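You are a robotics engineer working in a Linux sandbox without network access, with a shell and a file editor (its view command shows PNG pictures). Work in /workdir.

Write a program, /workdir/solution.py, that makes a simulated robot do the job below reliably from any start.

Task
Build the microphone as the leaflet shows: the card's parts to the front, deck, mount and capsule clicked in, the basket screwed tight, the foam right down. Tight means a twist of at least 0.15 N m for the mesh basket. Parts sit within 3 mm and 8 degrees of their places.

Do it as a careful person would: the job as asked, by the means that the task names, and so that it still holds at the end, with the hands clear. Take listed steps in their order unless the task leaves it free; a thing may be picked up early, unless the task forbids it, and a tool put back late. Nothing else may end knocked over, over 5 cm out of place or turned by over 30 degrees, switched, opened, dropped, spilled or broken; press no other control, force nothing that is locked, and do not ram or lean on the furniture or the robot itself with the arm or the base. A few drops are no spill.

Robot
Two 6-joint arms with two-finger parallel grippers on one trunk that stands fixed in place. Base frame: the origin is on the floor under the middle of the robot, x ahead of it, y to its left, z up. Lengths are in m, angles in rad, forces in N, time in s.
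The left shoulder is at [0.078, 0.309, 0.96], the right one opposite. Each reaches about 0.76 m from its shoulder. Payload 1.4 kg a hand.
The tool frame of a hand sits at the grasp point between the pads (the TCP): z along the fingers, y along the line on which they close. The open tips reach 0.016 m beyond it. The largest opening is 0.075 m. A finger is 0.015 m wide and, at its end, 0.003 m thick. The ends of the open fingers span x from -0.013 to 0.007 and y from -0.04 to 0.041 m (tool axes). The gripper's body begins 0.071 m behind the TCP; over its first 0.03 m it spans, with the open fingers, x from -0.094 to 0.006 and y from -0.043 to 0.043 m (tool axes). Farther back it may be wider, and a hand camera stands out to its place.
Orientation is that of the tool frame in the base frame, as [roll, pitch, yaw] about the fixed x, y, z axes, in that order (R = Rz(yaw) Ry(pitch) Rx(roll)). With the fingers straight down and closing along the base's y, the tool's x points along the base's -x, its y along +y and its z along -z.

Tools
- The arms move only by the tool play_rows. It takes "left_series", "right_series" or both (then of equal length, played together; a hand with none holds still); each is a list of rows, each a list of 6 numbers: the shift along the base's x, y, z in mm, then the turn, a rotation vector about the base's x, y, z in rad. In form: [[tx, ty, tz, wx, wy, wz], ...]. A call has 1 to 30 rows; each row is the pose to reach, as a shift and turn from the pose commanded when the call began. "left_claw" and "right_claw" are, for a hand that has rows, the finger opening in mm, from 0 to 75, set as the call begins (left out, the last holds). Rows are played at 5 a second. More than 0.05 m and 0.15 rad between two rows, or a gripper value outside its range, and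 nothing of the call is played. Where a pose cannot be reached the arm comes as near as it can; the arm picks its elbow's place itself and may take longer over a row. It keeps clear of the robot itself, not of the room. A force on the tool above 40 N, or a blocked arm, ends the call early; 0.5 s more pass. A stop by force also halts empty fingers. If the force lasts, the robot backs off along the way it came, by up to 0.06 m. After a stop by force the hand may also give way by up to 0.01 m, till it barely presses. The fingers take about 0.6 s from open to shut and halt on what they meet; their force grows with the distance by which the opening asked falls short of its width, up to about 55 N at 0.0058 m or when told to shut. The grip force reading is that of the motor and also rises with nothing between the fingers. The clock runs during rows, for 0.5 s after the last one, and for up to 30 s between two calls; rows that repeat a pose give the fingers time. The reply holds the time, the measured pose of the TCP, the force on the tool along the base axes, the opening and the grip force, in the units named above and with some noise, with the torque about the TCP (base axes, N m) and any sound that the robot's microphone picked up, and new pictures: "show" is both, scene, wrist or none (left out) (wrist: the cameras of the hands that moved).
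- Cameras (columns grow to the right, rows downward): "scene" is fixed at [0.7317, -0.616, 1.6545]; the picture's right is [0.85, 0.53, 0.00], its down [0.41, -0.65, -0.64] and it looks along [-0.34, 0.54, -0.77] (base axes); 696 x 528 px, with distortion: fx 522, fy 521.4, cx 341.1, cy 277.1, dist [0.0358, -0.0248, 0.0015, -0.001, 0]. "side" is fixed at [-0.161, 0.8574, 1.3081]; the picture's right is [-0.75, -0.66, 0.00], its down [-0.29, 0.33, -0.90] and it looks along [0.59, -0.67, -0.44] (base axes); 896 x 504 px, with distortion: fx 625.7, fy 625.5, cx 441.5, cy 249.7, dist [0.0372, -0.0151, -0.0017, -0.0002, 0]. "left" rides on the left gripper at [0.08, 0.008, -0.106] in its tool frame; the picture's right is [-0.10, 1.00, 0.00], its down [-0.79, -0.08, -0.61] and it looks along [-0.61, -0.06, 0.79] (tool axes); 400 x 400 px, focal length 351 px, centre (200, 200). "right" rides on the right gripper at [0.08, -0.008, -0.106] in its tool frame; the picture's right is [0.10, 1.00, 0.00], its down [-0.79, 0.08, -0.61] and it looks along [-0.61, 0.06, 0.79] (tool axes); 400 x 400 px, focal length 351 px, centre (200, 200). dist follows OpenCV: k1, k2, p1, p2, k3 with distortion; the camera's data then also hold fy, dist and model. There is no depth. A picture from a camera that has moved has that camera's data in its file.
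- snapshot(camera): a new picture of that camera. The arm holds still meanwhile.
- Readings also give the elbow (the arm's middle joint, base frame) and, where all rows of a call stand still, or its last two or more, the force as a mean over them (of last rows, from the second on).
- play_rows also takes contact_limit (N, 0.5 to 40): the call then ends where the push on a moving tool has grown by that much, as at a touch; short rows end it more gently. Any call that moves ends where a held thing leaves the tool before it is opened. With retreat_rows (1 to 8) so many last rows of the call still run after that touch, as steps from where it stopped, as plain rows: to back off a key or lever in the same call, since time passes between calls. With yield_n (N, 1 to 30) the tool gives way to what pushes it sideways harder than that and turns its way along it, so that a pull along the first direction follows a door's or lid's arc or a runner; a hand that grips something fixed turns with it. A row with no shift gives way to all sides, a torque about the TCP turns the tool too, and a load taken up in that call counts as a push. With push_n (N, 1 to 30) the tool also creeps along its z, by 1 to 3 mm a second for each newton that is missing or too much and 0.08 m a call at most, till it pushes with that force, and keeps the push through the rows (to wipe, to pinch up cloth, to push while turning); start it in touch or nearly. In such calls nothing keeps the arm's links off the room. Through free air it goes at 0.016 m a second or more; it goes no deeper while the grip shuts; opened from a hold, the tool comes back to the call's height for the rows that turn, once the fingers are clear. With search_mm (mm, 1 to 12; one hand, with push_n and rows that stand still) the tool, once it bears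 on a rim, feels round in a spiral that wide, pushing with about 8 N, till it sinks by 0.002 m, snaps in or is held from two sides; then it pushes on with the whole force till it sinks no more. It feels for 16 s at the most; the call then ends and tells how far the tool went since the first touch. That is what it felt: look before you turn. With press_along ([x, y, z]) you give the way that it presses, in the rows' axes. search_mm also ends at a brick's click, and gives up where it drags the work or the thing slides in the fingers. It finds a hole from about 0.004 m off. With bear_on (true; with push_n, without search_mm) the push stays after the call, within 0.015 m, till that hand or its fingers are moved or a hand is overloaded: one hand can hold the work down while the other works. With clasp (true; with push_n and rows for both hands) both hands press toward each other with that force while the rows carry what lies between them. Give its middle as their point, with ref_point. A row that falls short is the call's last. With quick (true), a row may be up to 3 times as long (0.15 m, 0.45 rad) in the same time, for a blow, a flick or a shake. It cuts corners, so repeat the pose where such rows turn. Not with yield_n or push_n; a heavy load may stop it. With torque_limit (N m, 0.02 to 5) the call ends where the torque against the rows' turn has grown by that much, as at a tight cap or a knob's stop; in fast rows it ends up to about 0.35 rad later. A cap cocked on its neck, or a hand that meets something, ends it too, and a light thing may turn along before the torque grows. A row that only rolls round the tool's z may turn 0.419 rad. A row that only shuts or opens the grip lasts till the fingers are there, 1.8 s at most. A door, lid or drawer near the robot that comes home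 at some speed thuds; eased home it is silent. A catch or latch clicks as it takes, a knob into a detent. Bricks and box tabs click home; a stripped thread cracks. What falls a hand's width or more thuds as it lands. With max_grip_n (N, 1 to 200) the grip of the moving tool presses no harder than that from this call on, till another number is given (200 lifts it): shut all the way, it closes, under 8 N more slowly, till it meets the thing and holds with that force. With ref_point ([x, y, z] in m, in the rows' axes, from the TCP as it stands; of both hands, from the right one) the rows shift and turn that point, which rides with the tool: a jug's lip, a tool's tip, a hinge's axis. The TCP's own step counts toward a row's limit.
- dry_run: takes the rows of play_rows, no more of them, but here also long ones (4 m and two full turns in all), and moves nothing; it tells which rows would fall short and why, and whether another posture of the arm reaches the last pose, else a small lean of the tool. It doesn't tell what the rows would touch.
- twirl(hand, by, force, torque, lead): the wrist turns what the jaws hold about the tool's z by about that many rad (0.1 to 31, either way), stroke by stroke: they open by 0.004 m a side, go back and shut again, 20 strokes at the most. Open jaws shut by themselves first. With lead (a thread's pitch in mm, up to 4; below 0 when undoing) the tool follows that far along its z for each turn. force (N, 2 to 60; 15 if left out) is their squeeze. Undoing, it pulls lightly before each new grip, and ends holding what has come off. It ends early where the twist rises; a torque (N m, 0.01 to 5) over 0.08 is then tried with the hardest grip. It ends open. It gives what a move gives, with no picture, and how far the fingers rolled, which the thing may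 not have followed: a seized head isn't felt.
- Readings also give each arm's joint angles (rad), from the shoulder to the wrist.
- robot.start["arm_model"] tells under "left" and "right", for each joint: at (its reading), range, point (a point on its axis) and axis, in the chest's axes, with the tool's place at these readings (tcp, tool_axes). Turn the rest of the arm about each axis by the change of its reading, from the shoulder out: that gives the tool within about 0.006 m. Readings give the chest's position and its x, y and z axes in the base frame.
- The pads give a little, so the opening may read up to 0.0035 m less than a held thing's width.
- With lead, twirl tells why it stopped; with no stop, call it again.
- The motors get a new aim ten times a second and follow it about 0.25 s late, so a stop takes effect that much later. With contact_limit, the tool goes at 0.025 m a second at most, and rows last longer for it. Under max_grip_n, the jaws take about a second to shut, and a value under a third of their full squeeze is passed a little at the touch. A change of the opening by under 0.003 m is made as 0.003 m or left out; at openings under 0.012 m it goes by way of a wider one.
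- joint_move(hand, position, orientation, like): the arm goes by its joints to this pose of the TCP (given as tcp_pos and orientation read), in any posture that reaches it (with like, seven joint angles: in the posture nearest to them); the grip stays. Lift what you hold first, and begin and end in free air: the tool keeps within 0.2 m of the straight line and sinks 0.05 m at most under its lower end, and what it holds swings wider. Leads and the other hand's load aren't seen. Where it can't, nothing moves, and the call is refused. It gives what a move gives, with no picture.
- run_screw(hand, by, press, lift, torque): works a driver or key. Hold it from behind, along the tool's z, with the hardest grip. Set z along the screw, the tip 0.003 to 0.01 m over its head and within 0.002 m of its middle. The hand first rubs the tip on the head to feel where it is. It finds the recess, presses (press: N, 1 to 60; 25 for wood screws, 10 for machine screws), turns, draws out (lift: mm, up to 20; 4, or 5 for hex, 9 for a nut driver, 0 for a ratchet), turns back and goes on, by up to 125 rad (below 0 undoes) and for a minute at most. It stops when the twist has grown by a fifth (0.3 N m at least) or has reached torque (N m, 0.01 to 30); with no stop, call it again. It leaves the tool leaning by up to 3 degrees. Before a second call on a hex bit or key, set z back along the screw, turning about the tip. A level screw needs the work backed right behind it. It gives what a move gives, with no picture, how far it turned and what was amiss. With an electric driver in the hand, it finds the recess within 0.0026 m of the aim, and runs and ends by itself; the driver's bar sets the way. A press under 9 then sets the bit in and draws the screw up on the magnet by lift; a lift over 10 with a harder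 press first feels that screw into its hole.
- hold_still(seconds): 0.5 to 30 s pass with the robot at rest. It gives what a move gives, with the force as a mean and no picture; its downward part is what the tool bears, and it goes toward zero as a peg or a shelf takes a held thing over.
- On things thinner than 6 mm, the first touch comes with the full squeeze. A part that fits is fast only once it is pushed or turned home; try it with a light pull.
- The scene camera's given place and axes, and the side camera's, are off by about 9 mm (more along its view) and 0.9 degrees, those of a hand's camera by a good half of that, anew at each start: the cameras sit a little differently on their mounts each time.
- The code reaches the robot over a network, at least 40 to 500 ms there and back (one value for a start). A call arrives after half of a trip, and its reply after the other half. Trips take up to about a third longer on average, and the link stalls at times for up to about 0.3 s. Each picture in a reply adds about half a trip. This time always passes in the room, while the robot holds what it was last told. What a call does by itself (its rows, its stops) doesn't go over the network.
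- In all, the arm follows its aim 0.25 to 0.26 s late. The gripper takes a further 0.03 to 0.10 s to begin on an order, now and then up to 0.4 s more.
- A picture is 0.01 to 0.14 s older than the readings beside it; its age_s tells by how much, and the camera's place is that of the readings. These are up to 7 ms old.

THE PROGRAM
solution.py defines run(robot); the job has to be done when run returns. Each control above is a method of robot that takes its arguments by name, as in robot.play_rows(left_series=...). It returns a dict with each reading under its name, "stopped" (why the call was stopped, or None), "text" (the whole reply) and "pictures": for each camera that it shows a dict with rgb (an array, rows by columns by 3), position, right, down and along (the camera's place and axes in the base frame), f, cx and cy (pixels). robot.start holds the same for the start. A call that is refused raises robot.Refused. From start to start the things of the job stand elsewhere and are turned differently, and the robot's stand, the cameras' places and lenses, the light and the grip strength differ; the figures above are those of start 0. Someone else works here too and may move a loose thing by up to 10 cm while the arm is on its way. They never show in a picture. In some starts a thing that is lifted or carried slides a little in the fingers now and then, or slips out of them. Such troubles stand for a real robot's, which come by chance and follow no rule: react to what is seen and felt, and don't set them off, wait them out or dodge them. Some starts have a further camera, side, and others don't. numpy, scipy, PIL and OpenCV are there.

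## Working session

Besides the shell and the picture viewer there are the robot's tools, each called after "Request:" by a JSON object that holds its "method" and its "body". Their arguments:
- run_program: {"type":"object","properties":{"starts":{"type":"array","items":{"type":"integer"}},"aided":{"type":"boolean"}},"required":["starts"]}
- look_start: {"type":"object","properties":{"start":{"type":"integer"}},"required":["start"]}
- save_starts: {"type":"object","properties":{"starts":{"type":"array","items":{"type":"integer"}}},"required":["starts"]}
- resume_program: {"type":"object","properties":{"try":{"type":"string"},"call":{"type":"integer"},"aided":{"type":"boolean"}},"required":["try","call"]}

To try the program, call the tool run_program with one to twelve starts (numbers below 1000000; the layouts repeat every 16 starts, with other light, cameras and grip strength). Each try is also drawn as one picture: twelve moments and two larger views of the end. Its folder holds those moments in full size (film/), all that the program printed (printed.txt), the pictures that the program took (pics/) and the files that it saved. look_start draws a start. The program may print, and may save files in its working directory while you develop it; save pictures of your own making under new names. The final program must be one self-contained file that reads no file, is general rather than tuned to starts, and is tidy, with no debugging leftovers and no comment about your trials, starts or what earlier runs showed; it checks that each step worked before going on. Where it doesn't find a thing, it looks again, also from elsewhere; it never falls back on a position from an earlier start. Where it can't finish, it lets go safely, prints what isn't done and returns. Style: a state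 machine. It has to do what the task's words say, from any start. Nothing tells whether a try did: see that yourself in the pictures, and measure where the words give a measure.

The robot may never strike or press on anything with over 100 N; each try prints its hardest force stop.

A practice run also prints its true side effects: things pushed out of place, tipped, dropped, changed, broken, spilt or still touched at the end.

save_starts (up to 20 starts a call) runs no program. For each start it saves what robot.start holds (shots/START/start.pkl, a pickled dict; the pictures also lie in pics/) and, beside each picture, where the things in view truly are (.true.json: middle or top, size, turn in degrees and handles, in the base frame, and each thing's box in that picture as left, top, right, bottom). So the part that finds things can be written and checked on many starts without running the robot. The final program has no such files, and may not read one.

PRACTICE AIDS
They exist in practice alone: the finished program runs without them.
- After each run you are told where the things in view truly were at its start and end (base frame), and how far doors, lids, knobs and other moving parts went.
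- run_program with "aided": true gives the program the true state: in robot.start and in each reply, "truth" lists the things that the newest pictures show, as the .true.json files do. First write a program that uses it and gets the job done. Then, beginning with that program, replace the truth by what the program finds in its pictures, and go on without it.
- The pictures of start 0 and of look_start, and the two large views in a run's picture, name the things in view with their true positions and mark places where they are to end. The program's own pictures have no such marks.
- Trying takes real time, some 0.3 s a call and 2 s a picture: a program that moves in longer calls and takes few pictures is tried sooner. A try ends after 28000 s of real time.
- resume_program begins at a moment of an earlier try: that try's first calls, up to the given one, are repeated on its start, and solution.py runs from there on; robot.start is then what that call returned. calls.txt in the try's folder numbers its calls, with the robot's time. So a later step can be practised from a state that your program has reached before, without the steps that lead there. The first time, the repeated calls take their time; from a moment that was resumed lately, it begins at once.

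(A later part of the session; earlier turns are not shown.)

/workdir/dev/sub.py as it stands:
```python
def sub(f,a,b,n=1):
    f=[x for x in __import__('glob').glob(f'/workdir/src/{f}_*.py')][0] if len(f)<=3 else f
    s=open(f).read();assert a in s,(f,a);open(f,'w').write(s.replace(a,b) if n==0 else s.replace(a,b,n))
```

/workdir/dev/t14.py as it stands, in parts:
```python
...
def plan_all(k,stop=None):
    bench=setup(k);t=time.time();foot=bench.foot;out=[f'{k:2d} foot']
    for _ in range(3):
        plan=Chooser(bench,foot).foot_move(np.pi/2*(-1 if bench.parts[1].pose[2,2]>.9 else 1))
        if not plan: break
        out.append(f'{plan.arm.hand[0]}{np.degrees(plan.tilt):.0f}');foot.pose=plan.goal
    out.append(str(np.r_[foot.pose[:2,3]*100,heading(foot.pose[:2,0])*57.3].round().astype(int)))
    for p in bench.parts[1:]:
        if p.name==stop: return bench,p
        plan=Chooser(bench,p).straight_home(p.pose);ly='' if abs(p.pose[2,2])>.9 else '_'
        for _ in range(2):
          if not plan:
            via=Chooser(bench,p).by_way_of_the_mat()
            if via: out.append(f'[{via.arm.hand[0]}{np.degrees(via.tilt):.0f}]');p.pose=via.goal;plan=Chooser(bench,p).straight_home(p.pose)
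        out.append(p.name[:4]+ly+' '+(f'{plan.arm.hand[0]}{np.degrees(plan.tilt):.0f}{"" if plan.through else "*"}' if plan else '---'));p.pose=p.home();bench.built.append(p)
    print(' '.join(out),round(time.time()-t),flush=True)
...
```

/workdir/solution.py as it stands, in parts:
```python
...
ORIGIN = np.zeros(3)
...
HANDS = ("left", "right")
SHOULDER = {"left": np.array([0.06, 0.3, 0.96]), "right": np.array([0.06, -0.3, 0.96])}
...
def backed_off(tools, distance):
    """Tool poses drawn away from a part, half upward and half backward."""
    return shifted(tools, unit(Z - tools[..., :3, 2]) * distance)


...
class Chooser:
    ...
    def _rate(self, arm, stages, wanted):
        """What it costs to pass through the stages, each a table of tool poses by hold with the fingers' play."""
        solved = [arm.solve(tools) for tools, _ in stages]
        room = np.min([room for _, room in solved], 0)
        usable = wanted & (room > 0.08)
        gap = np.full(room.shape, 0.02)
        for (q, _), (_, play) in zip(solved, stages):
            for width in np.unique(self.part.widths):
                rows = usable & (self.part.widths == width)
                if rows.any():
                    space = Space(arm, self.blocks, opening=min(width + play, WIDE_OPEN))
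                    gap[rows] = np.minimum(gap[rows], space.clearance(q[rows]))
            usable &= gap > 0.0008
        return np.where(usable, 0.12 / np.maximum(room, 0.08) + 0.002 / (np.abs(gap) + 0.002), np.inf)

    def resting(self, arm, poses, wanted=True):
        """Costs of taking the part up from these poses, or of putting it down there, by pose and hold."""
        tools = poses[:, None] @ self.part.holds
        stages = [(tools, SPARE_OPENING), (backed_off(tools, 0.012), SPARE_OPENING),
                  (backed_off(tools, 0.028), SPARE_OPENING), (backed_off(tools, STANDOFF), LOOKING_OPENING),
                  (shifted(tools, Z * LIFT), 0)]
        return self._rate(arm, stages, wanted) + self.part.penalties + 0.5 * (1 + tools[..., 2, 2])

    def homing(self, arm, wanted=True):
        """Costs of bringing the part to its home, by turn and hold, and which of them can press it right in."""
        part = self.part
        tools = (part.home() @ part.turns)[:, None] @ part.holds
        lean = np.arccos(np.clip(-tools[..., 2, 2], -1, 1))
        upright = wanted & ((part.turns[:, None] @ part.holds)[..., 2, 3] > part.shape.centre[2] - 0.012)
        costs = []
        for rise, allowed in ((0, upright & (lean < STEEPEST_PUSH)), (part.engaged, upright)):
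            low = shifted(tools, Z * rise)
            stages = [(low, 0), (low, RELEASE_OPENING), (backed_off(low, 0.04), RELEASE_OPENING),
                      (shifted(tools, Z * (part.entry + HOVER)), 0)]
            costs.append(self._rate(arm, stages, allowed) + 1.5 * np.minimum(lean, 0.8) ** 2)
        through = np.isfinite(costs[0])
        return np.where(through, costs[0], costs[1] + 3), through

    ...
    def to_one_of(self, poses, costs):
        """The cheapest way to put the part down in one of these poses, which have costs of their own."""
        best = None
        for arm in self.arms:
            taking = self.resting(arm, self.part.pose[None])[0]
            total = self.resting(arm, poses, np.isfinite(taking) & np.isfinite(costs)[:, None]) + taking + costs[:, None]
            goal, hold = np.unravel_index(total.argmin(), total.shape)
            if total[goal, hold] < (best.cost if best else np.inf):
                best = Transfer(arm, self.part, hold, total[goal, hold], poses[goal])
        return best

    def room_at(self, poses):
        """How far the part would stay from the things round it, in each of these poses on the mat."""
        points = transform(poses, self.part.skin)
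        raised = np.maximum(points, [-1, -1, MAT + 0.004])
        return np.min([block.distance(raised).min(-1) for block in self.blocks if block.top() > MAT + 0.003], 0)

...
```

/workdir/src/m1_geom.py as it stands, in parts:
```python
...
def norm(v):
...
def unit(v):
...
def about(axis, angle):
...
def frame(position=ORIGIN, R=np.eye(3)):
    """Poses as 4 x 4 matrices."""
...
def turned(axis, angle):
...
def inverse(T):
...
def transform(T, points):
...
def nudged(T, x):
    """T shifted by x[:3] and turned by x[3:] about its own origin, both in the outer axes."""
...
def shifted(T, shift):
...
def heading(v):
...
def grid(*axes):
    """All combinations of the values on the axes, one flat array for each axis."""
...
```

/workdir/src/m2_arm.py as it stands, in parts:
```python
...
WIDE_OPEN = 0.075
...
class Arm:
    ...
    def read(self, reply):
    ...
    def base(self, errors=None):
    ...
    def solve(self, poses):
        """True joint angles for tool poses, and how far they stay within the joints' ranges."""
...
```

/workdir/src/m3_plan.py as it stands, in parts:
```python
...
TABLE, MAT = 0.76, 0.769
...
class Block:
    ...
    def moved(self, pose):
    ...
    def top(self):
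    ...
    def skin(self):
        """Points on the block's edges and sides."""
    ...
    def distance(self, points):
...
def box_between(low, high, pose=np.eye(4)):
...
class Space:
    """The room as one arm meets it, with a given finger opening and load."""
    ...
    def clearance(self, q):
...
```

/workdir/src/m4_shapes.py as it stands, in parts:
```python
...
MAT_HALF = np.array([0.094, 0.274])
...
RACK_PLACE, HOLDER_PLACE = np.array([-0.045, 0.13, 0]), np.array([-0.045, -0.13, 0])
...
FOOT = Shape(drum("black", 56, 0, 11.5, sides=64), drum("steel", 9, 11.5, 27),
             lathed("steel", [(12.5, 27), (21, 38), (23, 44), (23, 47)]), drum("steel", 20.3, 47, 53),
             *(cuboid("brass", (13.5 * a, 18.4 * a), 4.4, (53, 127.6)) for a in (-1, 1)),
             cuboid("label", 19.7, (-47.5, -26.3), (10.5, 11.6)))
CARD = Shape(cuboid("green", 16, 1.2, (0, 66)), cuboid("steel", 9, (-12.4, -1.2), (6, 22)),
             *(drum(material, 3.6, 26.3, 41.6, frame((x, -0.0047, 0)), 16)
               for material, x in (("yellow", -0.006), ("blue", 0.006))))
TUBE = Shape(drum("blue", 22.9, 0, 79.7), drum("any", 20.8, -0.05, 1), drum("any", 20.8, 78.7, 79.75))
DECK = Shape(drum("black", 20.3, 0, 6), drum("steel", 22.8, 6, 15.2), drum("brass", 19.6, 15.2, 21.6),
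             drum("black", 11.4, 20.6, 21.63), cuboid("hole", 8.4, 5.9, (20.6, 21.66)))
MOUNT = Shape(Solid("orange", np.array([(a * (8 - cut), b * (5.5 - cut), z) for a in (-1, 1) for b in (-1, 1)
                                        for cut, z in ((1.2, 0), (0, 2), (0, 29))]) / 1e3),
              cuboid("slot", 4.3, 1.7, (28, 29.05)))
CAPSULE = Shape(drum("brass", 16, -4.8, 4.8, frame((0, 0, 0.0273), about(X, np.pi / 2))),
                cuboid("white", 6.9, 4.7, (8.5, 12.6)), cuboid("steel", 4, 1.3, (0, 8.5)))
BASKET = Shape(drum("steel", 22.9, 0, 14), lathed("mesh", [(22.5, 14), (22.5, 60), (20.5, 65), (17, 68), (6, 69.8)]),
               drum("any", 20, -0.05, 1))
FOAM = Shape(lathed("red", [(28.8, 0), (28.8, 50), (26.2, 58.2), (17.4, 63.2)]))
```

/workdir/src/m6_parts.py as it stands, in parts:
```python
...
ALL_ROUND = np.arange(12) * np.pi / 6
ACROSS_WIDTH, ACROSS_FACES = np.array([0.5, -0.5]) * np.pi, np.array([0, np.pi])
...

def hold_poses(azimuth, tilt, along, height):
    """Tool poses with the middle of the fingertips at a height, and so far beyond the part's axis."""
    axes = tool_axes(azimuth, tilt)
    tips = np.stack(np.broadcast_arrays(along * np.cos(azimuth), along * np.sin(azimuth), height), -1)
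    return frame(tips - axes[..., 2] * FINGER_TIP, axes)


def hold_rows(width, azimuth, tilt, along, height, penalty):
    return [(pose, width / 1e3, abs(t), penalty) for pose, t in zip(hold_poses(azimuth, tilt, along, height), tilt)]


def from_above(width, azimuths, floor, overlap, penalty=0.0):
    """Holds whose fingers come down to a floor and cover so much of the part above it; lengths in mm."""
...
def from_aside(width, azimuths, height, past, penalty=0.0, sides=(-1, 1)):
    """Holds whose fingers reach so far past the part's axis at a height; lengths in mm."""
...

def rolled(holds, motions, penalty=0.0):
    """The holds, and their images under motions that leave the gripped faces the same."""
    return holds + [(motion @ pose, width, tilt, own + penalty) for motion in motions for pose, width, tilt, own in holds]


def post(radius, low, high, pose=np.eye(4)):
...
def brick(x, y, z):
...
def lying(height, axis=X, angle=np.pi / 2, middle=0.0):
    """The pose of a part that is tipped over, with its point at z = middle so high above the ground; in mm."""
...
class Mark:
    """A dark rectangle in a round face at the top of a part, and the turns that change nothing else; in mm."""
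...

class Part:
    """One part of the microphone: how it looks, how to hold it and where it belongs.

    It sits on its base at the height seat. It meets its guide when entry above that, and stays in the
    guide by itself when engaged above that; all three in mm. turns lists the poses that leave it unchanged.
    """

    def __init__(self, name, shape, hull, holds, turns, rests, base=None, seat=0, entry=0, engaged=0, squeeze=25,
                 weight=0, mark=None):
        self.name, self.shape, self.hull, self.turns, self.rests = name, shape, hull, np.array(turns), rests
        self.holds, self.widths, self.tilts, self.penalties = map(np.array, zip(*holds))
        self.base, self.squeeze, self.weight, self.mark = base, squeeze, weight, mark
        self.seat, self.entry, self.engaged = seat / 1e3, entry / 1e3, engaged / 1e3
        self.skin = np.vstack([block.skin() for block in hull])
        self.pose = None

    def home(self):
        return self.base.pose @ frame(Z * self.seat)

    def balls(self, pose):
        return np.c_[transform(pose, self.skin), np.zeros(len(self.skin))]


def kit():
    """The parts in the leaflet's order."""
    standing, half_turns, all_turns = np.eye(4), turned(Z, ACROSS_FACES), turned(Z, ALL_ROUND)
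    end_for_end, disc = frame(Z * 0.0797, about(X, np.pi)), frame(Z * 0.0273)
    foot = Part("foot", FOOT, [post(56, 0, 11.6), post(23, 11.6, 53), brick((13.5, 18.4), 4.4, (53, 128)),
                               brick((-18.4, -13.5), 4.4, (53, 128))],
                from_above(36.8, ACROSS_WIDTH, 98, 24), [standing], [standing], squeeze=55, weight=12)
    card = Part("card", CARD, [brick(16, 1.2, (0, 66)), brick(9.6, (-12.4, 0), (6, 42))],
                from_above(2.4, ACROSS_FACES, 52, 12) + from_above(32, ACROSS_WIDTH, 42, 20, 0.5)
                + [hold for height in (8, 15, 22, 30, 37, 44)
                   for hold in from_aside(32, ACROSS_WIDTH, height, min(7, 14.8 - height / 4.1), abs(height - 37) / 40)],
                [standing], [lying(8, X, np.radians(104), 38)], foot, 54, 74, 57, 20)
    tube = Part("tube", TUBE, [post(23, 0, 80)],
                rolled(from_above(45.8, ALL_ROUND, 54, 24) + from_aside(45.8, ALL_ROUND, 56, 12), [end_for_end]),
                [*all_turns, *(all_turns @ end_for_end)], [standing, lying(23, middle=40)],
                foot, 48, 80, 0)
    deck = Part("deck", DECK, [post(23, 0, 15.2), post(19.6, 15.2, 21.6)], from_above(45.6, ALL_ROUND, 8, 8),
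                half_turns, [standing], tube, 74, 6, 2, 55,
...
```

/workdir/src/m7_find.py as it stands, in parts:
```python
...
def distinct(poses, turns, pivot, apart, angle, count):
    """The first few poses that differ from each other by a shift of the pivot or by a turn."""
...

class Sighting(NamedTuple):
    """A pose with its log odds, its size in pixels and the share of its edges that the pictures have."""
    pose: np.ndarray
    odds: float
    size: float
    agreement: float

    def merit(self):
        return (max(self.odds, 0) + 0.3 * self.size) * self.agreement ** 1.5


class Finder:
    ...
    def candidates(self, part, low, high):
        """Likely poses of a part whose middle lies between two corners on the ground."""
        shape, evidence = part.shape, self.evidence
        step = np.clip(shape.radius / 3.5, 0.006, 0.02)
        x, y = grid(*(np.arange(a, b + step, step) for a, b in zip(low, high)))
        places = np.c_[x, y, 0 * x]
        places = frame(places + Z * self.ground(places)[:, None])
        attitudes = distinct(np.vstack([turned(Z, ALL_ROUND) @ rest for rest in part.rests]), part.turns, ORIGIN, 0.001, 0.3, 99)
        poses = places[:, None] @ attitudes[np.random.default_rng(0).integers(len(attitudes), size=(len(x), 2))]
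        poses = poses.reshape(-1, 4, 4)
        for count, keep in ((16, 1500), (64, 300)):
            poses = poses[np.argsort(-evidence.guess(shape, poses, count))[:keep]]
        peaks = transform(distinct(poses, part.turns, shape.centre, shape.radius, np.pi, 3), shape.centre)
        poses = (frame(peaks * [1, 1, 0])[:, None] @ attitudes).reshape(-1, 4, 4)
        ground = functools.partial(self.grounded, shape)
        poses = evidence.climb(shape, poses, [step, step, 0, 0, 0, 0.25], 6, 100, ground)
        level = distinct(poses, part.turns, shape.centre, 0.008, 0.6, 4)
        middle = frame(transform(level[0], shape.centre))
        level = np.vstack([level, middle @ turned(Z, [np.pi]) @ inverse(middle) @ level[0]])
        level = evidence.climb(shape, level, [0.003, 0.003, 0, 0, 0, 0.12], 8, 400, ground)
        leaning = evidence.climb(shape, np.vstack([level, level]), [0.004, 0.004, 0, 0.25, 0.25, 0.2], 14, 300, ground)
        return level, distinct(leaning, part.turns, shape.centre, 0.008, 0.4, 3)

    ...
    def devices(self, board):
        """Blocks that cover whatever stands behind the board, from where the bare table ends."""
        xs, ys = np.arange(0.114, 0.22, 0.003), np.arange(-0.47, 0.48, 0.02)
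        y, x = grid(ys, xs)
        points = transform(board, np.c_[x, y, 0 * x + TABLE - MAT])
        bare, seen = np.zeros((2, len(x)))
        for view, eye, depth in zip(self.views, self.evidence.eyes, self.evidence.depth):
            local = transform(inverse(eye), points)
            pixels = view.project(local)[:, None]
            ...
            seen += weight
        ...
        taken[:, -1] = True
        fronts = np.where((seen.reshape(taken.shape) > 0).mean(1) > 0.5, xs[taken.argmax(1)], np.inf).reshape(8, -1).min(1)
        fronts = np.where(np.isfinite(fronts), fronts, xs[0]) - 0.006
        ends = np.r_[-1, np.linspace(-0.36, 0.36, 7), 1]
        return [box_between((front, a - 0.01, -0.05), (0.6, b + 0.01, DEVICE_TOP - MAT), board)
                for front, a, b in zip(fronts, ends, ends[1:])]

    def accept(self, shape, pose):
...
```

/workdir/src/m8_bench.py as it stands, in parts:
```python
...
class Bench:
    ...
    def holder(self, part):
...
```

```bash
cd /workdir && python3 - <<'E'
exec(open('dev/sub.py').read())
sub('m7','''        fronts = np.where((seen.reshape(taken.shape) > 0).mean(1) > 0.5, xs[taken.argmax(1)], np.inf).reshape(8, -1).min(1)
        fronts = np.where(np.isfinite(fronts), fronts, xs[0]) - 0.006
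        ends = np.r_[-1, np.linspace(-0.36, 0.36, 7), 1]
        return [box_between((front, a - 0.01, -0.05), (0.6, b + 0.01, DEVICE_TOP - MAT), board)
                for front, a, b in zip(fronts, ends, ends[1:])]
''','''        known = (seen.reshape(taken.shape) > 0).mean(1) > 0.5
        blocks = []
        for low, high in itertools.pairwise((-1, -0.3, -0.15, 0, 0.15, 0.3, 1)):
            near = known & (ys > low - 0.08) & (ys < high + 0.08)
            front = np.percentile(xs[taken.argmax(1)][near], 25) if near.sum() > 2 else xs[0]
            blocks.append(box_between((front - 0.007, low - 0.01, -0.05), (0.6, high + 0.01, DEVICE_TOP - MAT), board))
        return blocks
''')
s=open('src/m6_parts.py').read()
a=s.index('class Part:')
s=s[:a]+'''class Part:
    """One part of the microphone: how it looks, how to hold it and where it belongs.

    turns lists the poses that leave it unchanged, rests the ways it lies on level ground, nests its places on
    the board. It sits on its base at the height seat. On the way there it passes the mouths of its guides at
    those heights above the seat, and from engaged downward it stays in them by itself; all three in mm.
    It is gripped with the force squeeze, or only up to its width if that is 0.
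    """

    def __init__(self, name, shape, hull, holds, turns, rests, base=None, seat=0, mouths=(0,), engaged=0, squeeze=25,
                 clicks=False, weight=0, nests=(), mark=None):
        self.name, self.shape, self.hull, self.turns, self.rests = name, shape, hull, np.array(turns), rests
        self.holds = Holds(*map(np.array, zip(*holds)))
        self.base, self.seat, self.mouths, self.engaged = base, seat / 1e3, np.array(mouths) / 1e3, engaged / 1e3
        self.squeeze, self.clicks, self.weight, self.nests, self.mark = squeeze, clicks, weight, nests, mark
        self.skin = np.vstack([block.skin() for block in hull])
        self.pose = None

    def home(self):
        return self.base.pose @ frame(Z * self.seat)

    def middle(self):
        return transform(self.pose, self.shape.centre)

    def balls(self, pose):
        return np.c_[transform(pose, self.skin), np.zeros(len(self.skin))]

    def likest(self, pose, model):
        """The same pose of the part, described as nearly like a model pose as its symmetry allows."""
        poses = pose @ self.turns
        if len(self.turns) > 2:
            poses = (poses[:, None] @ turned(Z, np.radians(np.arange(0, 30, 2)))).reshape(-1, 4, 4)
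        return poses[(poses[:, :3, :3] * model[:3, :3]).sum((1, 2)).argmax()]


def end_for_end(length):
    return frame(Z * length / 1e3, about(X, np.pi))


def kit():
    """The parts in the leaflet's order."""
    standing, half_turns, all_turns = np.eye(4), turned(Z, ACROSS_FACES), turned(Z, ALL_ROUND)
    disc = frame(Z * 0.0273)
    foot = Part("foot", FOOT,
                [post(56, 0, 11.6), post(23, 11.6, 53), *(brick(x, 4.4, (53, 128)) for x in ((13.5, 18.4), (-18.4, -13.5)))],
                from_above(36.8, ACROSS_WIDTH, 98, 24), [standing], [standing], squeeze=55, weight=12)
    card = Part("card", CARD, [brick(16, 1.2, (0, 66)), brick(9.6, (-12.4, 0), (6, 42))],
                from_above(2.4, ACROSS_FACES, 52, 12) + from_above(32, ACROSS_WIDTH, 42, 20, 0.5)
                + [hold for height in (8, 15, 22, 30, 37, 44)
                   for hold in from_aside(32, ACROSS_WIDTH, height, min(7, 14.8 - height / 4.1), abs(height - 37) / 40)],
                [standing], [lying(8, X, np.radians(104), 38), lying(1.2, X, -np.pi / 2, 33)],
                foot, 54, [74], 57, 20, nests=frame(RACK_PLACE, about(Z, ACROSS_WIDTH)))
    tube = Part("tube", TUBE, [post(23, 0, 80)],
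                moved(from_above(45.8, ALL_ROUND, 54, 24) + from_aside(45.8, ALL_ROUND, 56, 12), [end_for_end(79.7)]),
                [*all_turns, *(all_turns @ end_for_end(79.7))], [standing, lying(23, middle=40)], foot, 48, [80, 6])
    deck = Part("deck", DECK, [post(23, 0, 15.2), post(19.6, 15.2, 21.6)], from_above(45.6, ALL_ROUND, 8, 8),
                half_turns, [standing], tube, 74, [6], 2, 55, True,
                mark=Mark((8.3, 5.8), (10.3, 10.3), 21, 0.4, turned(Z, np.radians(np.arange(-90, 90, 1.5)))))
    mount = Part("mount", MOUNT, [brick(8, 5.5, (0, 29))],
                 from_above(16, ACROSS_WIDTH, 16, 12) + from_above(11, ACROSS_FACES, 16, 12)
                 + moved(from_aside(16, ACROSS_WIDTH, 21, 3.7) + from_aside(11, ACROSS_FACES, 21, 6), [end_for_end(29)]),
                 half_turns, [standing, lying(5.5, middle=15), lying(8, Y, middle=15)], deck, 10, [12], 5, 50, True,
                 mark=Mark((4.3, 1.7), (7.5, 4.6), 29, 0.25, [standing, end_for_end(29)]))
    capsule = Part("capsule", CAPSULE, [post(16, -4.8, 4.8, disc @ turned(X, np.pi / 2)), brick(7, 4.7, (0, 13))],
                   from_above(32, ACROSS_WIDTH, 19, 16) + from_above(9.6, ACROSS_FACES, 24, 16, 0.5)
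                   + moved(from_aside(32, ACROSS_WIDTH, 27, 3),
                           disc @ turned(Y, np.radians([-40, -20, 20, 40, 140, 160, 180, 200, 220])) @ inverse(disc), 1.0),
                   half_turns, [lying(4.8, middle=22)], mount, 21, [8], 4, 40, True,
                   nests=[frame(HOLDER_PLACE + Z * 0.0035, about(Z, np.pi / 2))])
    basket = Part("basket", BASKET, [post(23, 0, 70)],
                  from_above(45, ALL_ROUND, 40, 20) + moved(from_aside(45, ALL_ROUND, 42, 12), [end_for_end(66)]),
                  all_turns, [standing, lying(23, middle=35)], deck, 16, [59, 8], 3.5)
    foam = Part("foam", FOAM, [post(29, 0, 64)], from_above(57.6, ALL_ROUND, 30, 20) + from_aside(57.6, ALL_ROUND, 35, 14),
                all_turns, [standing, lying(29, middle=32)], basket, 16, [54], 46, 0)
    return [foot, card, tube, deck, mount, capsule, basket, foam]
'''
s=s.replace('def rolled(holds','def moved(holds').replace('''def hold_poses(''','''class Holds(NamedTuple):
    """Tool poses in a part's frame, with the width between the fingers and a penalty for each."""
    poses: np.ndarray
    widths: np.ndarray
    penalties: np.ndarray


def hold_poses(''')
s=s.replace('''    return [(pose, width / 1e3, abs(t), penalty) for pose, t in zip(hold_poses(azimuth, tilt, along, height), tilt)]''','''    return [(pose, width / 1e3, penalty) for pose in hold_poses(azimuth, tilt, along, height)]''')
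s=s.replace('''[(motion @ pose, width, tilt, own + penalty) for motion in motions for pose, width, tilt, own in holds]''','''[(motion @ pose, width, own + penalty) for motion in motions for pose, width, own in holds]''')
open('src/m6_parts.py','w').write(s)
E
cat > src/m9_choose.py <<'E'


# ----------------------------------------------------------------------------- choosing holds

LOOKING_OPENING, SPARE_OPENING, RELEASE_OPENING = 0.018, 0.007, 0.008
STANDOFF, LIFT, HOVER = 0.05, 0.04, 0.012
STROKE_STEP, STROKE_OPENING = 0.1, 0.014
STEEPEST_PUSH = np.radians(31)


def backed_off(tools, distance):
    """Tool poses drawn away from a part, half upward and half backward."""
    return shifted(tools, unit(Z - tools[..., :3, 2]) * distance)


def lean(tools):
    """How far the fingers point away from straight down."""
    return np.arccos(np.clip(-tools[..., 2, 2], -1, 1))


class Transfer(NamedTuple):
    """An arm, a hold on a part, and where the part goes with it: to a goal on the mat, or else home.

    The hold is given for the part after one of its turns. With through it can press the part right in.
    """
    cost: float
    arm: Arm
    hold: np.ndarray
    width: float
    goal: np.ndarray = None
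    turn: np.ndarray = np.eye(4)
    through: bool = False


def cheapest(moves):
    return min((move for move in moves if np.isfinite(move.cost)), key=lambda move: move.cost, default=None)


class Chooser:
    """Finds the arm and the hold for a part's next move; a part in a hand keeps both."""

    def __init__(self, bench, part):
        self.bench, self.part, self.blocks = bench, part, bench.blocks([part])
        self.holder = bench.holder(part)
        self.arms, self.holds = list(bench.rig.arms.values()), part.holds
        if self.holder:
            self.arms = [self.holder]
            self.holds = Holds(inverse(self.holder.grip)[None], np.array([self.holder.opening]), np.zeros(1))

    def _rate(self, arm, stages, wanted):
        """What it costs to pass through the stages, each a table of tool poses by hold with the fingers' play."""
        solved = [arm.solve(tools) for tools, _ in stages]
        room = np.min([room for _, room in solved], 0)
        usable = wanted & (room > (0.02 if self.holder else 0.08))
        gap = np.full(room.shape, 0.02)
        for (q, _), (_, play) in zip(solved, stages):
            for width in np.unique(self.holds.widths):
                rows = usable & (self.holds.widths == width)
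                if rows.any():
                    space = Space(arm, self.blocks, opening=min(width + play, WIDE_OPEN))
                    gap[rows] = np.minimum(gap[rows], space.clearance(q[rows]))
            usable &= gap > (-0.003 if self.holder else 0.0008)
        return np.where(usable, 0.12 / np.maximum(room, 0.08) + 0.002 / (np.maximum(gap, -0.0015) + 0.002), np.inf)

    def resting(self, arm, poses, wanted=True):
        """Costs of taking the part up from these poses, or of putting it down there, by pose and hold."""
        tools = poses[:, None] @ self.holds.poses
        stages = [(tools, SPARE_OPENING), (backed_off(tools, 0.012), SPARE_OPENING),
                  (backed_off(tools, 0.028), SPARE_OPENING), (backed_off(tools, STANDOFF), LOOKING_OPENING),
                  (shifted(tools, Z * LIFT), 0)]
        return self._rate(arm, stages, wanted) + self.holds.penalties + 0.5 * (1 + tools[..., 2, 2])

    def taking(self, arm):
        return np.zeros(1) if self.holder else self.resting(arm, self.part.pose[None])[0]

    def homing(self, arm, turns, wanted=True):
        """Costs of bringing the part to its home, by turn and hold, and which of them can press it right in."""
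        part = self.part
        tools = (part.home() @ turns)[:, None] @ self.holds.poses
        upright = wanted & ((turns[:, None] @ self.holds.poses)[..., 2, 3] > part.shape.centre[2] - 0.014)
        costs = []
        for rise, allowed in ((0, upright & (lean(tools) < STEEPEST_PUSH)), (part.engaged, upright)):
            low = shifted(tools, Z * rise)
            stages = [(low, 0), (low, RELEASE_OPENING), (backed_off(low, 0.04), RELEASE_OPENING),
                      (shifted(tools, Z * (part.mouths[0] + HOVER)), 0)]
            costs.append(self._rate(arm, stages, allowed) + 1.5 * np.minimum(lean(tools), 0.8) ** 2)
        through = np.isfinite(costs[0])
        return np.where(through, costs[0], costs[1] + 3), through

    def straight_home(self, turns=None):
        turns, moves = self.part.turns if turns is None else turns, []
        for arm in self.arms:
            taking = self.taking(arm)
            costs, through = self.homing(arm, turns, np.isfinite(taking))
            turn, hold = np.unravel_index((costs + taking).argmin(), costs.shape)
            moves.append(Transfer(costs[turn, hold] + taking[hold], arm, turns[turn] @ self.holds.poses[hold],
                                  self.holds.widths[hold], None, turns[turn], through[turn, hold]))
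        return cheapest(moves)

    def to_one_of(self, poses, costs):
        """The cheapest way to put the part down in one of these poses, which have costs of their own."""
        moves = []
        for arm in self.arms if len(poses) else ():
            taking = self.taking(arm)
            total = self.resting(arm, poses, np.isfinite(taking) & np.isfinite(costs)[:, None]) + taking + costs[:, None]
            goal, hold = np.unravel_index(total.argmin(), total.shape)
            moves.append(Transfer(total[goal, hold], arm, self.holds.poses[hold], self.holds.widths[hold], poses[goal]))
        return cheapest(moves)

    def room_at(self, poses):
        """How far the part would stay from the things round it, in each of these poses on the mat."""
        raised = np.maximum(transform(poses, self.part.skin), [-1, -1, MAT + 0.004])
        return np.min([block.distance(raised).min(-1) for block in self.blocks if block.top() > MAT + 0.003], 0)

    def spots(self):
        """The part's ways of lying, each at a few places on the mat that are well apart and have room for it."""
        x, y = grid(np.linspace(-0.06, 0.06, 5), np.linspace(-0.24, 0.24, 25))
        places = frame(transform(self.bench.board, np.c_[x, y, 0 * x]))
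        chosen = []
        for attitude in attitudes(self.part):
            options = places @ attitude
            corners = transform(inverse(self.bench.board) @ options, self.part.skin)
            merit = np.minimum(self.room_at(options), 0.04) - 0.1 * norm(places[:, :2, 3] - (0.35, 0))
            merit[(self.room_at(options) < 0.012) | (np.abs(corners[..., :2]) > MAT_HALF).any((1, 2))] = -np.inf
            for _ in range(8):
                if np.isfinite(merit.max()):
                    chosen.append(options[merit.argmax()])
                    merit[norm(options[:, :3, 3] - chosen[-1][:3, 3]) < 0.05] = -np.inf
        return np.reshape(chosen, (-1, 4, 4))

    def by_way_of_the_mat(self):
        """A move to a pose on the mat from which the part can go straight home, or else to a roomier one."""
        part, poses = self.part, self.spots()
        onward = 30 + 10 * norm(poses[:, :2, 3] - (0.35, 0))
        for arm in self.arms if len(poses) else ():
            homing = self.homing(arm, part.turns)[0].min(0)
            onward = np.minimum(onward, (self.resting(arm, poses, np.isfinite(homing)) + homing).min(1))
        return self.to_one_of(poses, onward + 2.0 * (poses[:, 2, 2] > 0.9) * (part.shape is MOUNT))

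    def putting_down(self):
        """A move of the held part to a near place on the mat."""
        poses = self.spots()
        if len(self.part.turns) > 2:
            poses = poses[:, None] @ self.part.turns
        else:
            poses = poses[:, None] @ np.vstack([self.part.turns, turned(Z, ALL_ROUND[:1])])
        poses = poses.reshape(-1, 4, 4)
        return self.to_one_of(poses, 5 * norm(poses[:, :3, 3] - self.holder.pose()[:3, 3]))

    def next_move(self):
        return self.straight_home() or self.by_way_of_the_mat()

    def screwing_stroke(self):
        """The arm and the tool poses, relative to the part's place, for the longest clockwise stroke round it."""
        place, best = self.part.pose[:3, 3], (0.5, None, None)
        for arm, tilt in itertools.product(self.arms, np.radians(np.arange(15, 46, 5))):
            azimuths = heading(place - SHOULDER[arm.hand]) + np.arange(12, -13, -1) * STROKE_STEP
            tilts = np.full(len(azimuths), tilt)
            holds = hold_poses(azimuths, tilts, 0.013 * np.tan(tilts - 0.2), 0.027)
            q, room = arm.solve(shifted(holds, place))
            gaps = Space(arm, self.blocks, opening=self.holds.widths[0] + STROKE_OPENING).clearance(q)
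            runs = itertools.groupby(range(len(q)), ((room > 0.1) & (gaps > 0.01)).__getitem__)
            run = max((list(run) for usable, run in runs if usable), key=len, default=[])
            if len(run) > 3:
                best = max(best, (len(run) * STROKE_STEP - 1.3 * tilt + 1.2, arm, holds[run]), key=lambda option: option[0])
        return best[1:]

    def _awkwardness(self, poses):
        """How badly the foot would stand in these poses, for the arms' reach and for room."""
        far = norm(poses[..., None, :2, 3] - np.array([SHOULDER[hand][:2] for hand in HANDS]))
        return 25 * far.max(-1) + 10 * far.min(-1) + 25 * np.maximum(0.03 - self.room_at(poses), 0)

    def _rehearse(self, foot_pose):
        """How many parts would have no way home, with the foot in this pose."""
        parts, stuck = self.bench.parts, 0
        poses = [part.pose for part in parts]
        self.part.pose = foot_pose
        for part in parts[1:]:
            move = Chooser(self.bench, part).next_move()
            stuck += 1 if move is None else 0.3 * (move.cost > 30)
            part.pose = part.home()
        for part, pose in zip(parts, poses):
            part.pose = pose
        return stuck

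    def building_site(self):
        """The pose of the foot at which the arms work best: near them, and turned to suit the way the card lies."""
        yaw = -np.pi / 2 if self.bench.parts[1].pose[2, 2] > 0.9 else np.pi / 2
        x, y = grid(np.linspace(-0.035, 0.035, 6), np.linspace(-0.1, 0.1, 15))
        poses = self.bench.board @ frame(np.c_[x, y, 0 * x], about(Z, yaw))
        poses = poses[self.room_at(poses) > 0.009]
        poses = np.vstack([poses, frame(self.part.pose[None, :3, 3], self.bench.board[:3, :3] @ about(Z, yaw))])
        tried = []
        for pose in distinct(poses[np.argsort(self._awkwardness(poses))], self.part.turns, ORIGIN, 0.025, 1, 5):
            tried.append((self._rehearse(pose), pose))
            if not tried[-1][0]:
                break
        return min(tried, key=lambda option: option[0])[1]

    def toward(self, site):
        """A move of the foot that brings it nearer to a pose; None if it is near enough or no move helps."""
        def remoteness(poses):
            return 40 * norm(poses[..., :2, 3] - site[:2, 3]) + 4 * np.abs(heading((inverse(site) @ poses)[..., :2, 0]))

        x, y, yaw = grid((-0.02, 0, 0.02), (-0.03, 0, 0.03), np.radians(np.arange(-120, 121, 15)))
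        poses = nudged(site, np.c_[x, y, 0 * x, 0 * x, 0 * x, yaw])
        gains = remoteness(self.part.pose) - remoteness(poses)
        roomy = (self.room_at(poses) > 0.009) | ((x == 0) & (y == 0))
        on_board = (np.abs(transform(inverse(self.bench.board), poses[:, :3, 3])[:, 0]) < 0.045) | ((x == 0) & (y == 0))
        return self.to_one_of(poses, np.where((gains > 0.8) & roomy & on_board, -gains, np.inf))
E
python3 - <<'E'
exec(open('/workdir/dev/sub.py').read())
sub('m7','''        attitudes = distinct(np.vstack([turned(Z, ALL_ROUND) @ rest for rest in part.rests]), part.turns, ORIGIN, 0.001, 0.3, 99)
        poses = places[:, None] @ attitudes[np.random.default_rng(0).integers(len(attitudes), size=(len(x), 2))]
''','''        ways = attitudes(part)
        poses = places[:, None] @ ways[np.random.default_rng(0).integers(len(ways), size=(len(x), 2))]
''')
sub('m7','[:, None] @ attitudes).reshape','[:, None] @ ways).reshape')
sub('m7','''class Sighting''','''def attitudes(part):
    """The different ways in which a part can lie at the origin."""
    poses = np.vstack([turned(Z, ALL_ROUND) @ rest for rest in part.rests])
    return distinct(poses, part.turns, ORIGIN, 0.1, 0.3, len(poses))


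class Sighting''')
sub('m9','''        poses = self.spots()
        if len(self.part.turns) > 2:
            poses = poses[:, None] @ self.part.turns
        else:
            poses = poses[:, None] @ np.vstack([self.part.turns, turned(Z, ALL_ROUND[:1])])
        poses = poses.reshape(-1, 4, 4)
''','''        poses = (self.spots()[:, None] @ self.part.turns).reshape(-1, 4, 4)
''')
sub('m9','''        part, poses = self.part, self.spots()
''','''        part, poses = self.part, self.spots()
        if len(part.turns) == 2:
            poses = (poses[:, None] @ part.turns).reshape(-1, 4, 4)
''')
s=open('/workdir/dev/t14.py').read()
a=s.index('    for _ in range(3):');b=s.index('        out.append(f\'{plan.arm')
s=s[:a]+"    site=Chooser(bench,foot).building_site()\n    for _ in range(3):\n        plan=Chooser(bench,foot).toward(site)\n        if not plan: break\n"+s[b:]
s=s.replace('straight_home(p.pose)','straight_home()').replace('plan.tilt','lean(plan.hold)').replace('via.tilt','lean(via.hold)')
open('/workdir/dev/t14.py','w').write(s)
E
export OMP_NUM_THREADS=1 Q=1; (python3 dev/t34.py "range(0,16,2)"  & python3 dev/t34.py "range(1,16,2)"; wait) | sed 's/ \[.*\] \(.*\) \[/ [/' | tr '\n' ';'; echo;python3 dev/t14.py "range(0,16,2)"  & python3 dev/t14.py "range(1,16,2)"; wait
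```

```text
0 [119, 120, 134, 134, 139, 149];2 [152, 152, 152, 152, 152, 152];4 [152, 152, 152, 149, 149, 149];6 [143, 143, 145, 149, 151, 152];8 [140, 140, 140, 136, 135, 143];10 [143, 140, 140, 139, 137, 137];12 [140, 140, 140, 140, 140, 140];14 [149, 146, 143, 143, 140, 137];1 [140, 131, 128, 125, 119, 119];3 [137, 138, 146, 146, 155, 158];5 [113, 113, 116, 111, 112, 116];7 [119, 122, 133, 140, 145, 155];9 [116, 116, 121, 125, 128, 131];11 [137, 137, 140, 134, 136, 143];13 [128, 128, 131, 134, 136, 137];15 [143, 140, 140, 140, 137, 137];
 0 foot l50 r30 [ 47 -15  92] [r90] card_ r60* tube r40* deck r40* moun r30 caps r20 [r120] bask_ l90* foam r30 16
 2 foot r30 l30 [ 40   0 -90] card l30* tube_ l70* deck l20 moun l20 caps_ r62* bask r30 foam r30 3
 4 foot r0 [ 38 -15 -90] card r20* tube r30 deck r20 moun r20 caps_ r70* bask r20 foam r20 3
 6 foot l30 [ 41   1 -89] card l30* tube l20 deck l20 moun l20 caps_ r90* bask r30 foam r30 3
 1 foot l50 [48  0 89] [l110] card_ l90* tube l30 deck l30 moun l30 caps r30 bask_ --- foam r40* 32
 8 foot r0 r30 [ 40 -15  89] card_ l60* tube r40* deck r30 moun r20 [r82] caps_ r60* bask r30 foam r30 9
 3 foot l30 [ 36  -1 -90] card l30* tube r20 deck l20 moun_ l60* caps_ r81* bask r30 foam r30 3
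 5 foot r50 l40 [46  4 90] card_ l80* tube_ l60* deck l20 moun l20 caps_ r70* bask_ l60* foam r40* 2
 7 foot r50 [48 -4 93] card_ l60* tube r30 deck l30 moun_ l90* caps r30 bask_ r60* foam r30 3
10 foot r40 [45 -8 90] [r80] card_ r70* tube l30 deck l30 [l50] moun_ r30 caps r30 bask r30 foam r30 12
 9 foot l40 [40 -8 92] [r80] card_ r60* tube l30 deck l30 moun_ l60* caps r20 bask_ r60* foam r30 6
11 foot l40 [45 -1 91] [l110] card_ l80* tube l30 deck l20 moun l30 caps r30 bask r30 foam r30 6
12 foot r40 [ 48 -11  91] [r80] card_ r60* tube l50* deck l40* moun_ l90* caps r30 [r120] bask_ l90* foam r30 10
14 foot r30 [36 -7 89] card_ l30* tube r20 deck l20 moun r20 caps r20 bask_ r60* foam r20 3
13 foot l40 [39  0 90] [l100] card_ l70* tube_ l60* deck l20 moun l20 caps r30 [r120] bask_ r80* foam l30 13
15 foot l40 [ 42   2 -92] card l30* tube l30 deck l20 moun_ l80* caps_ r90* [r110] bask_ r80* foam r30 8
```

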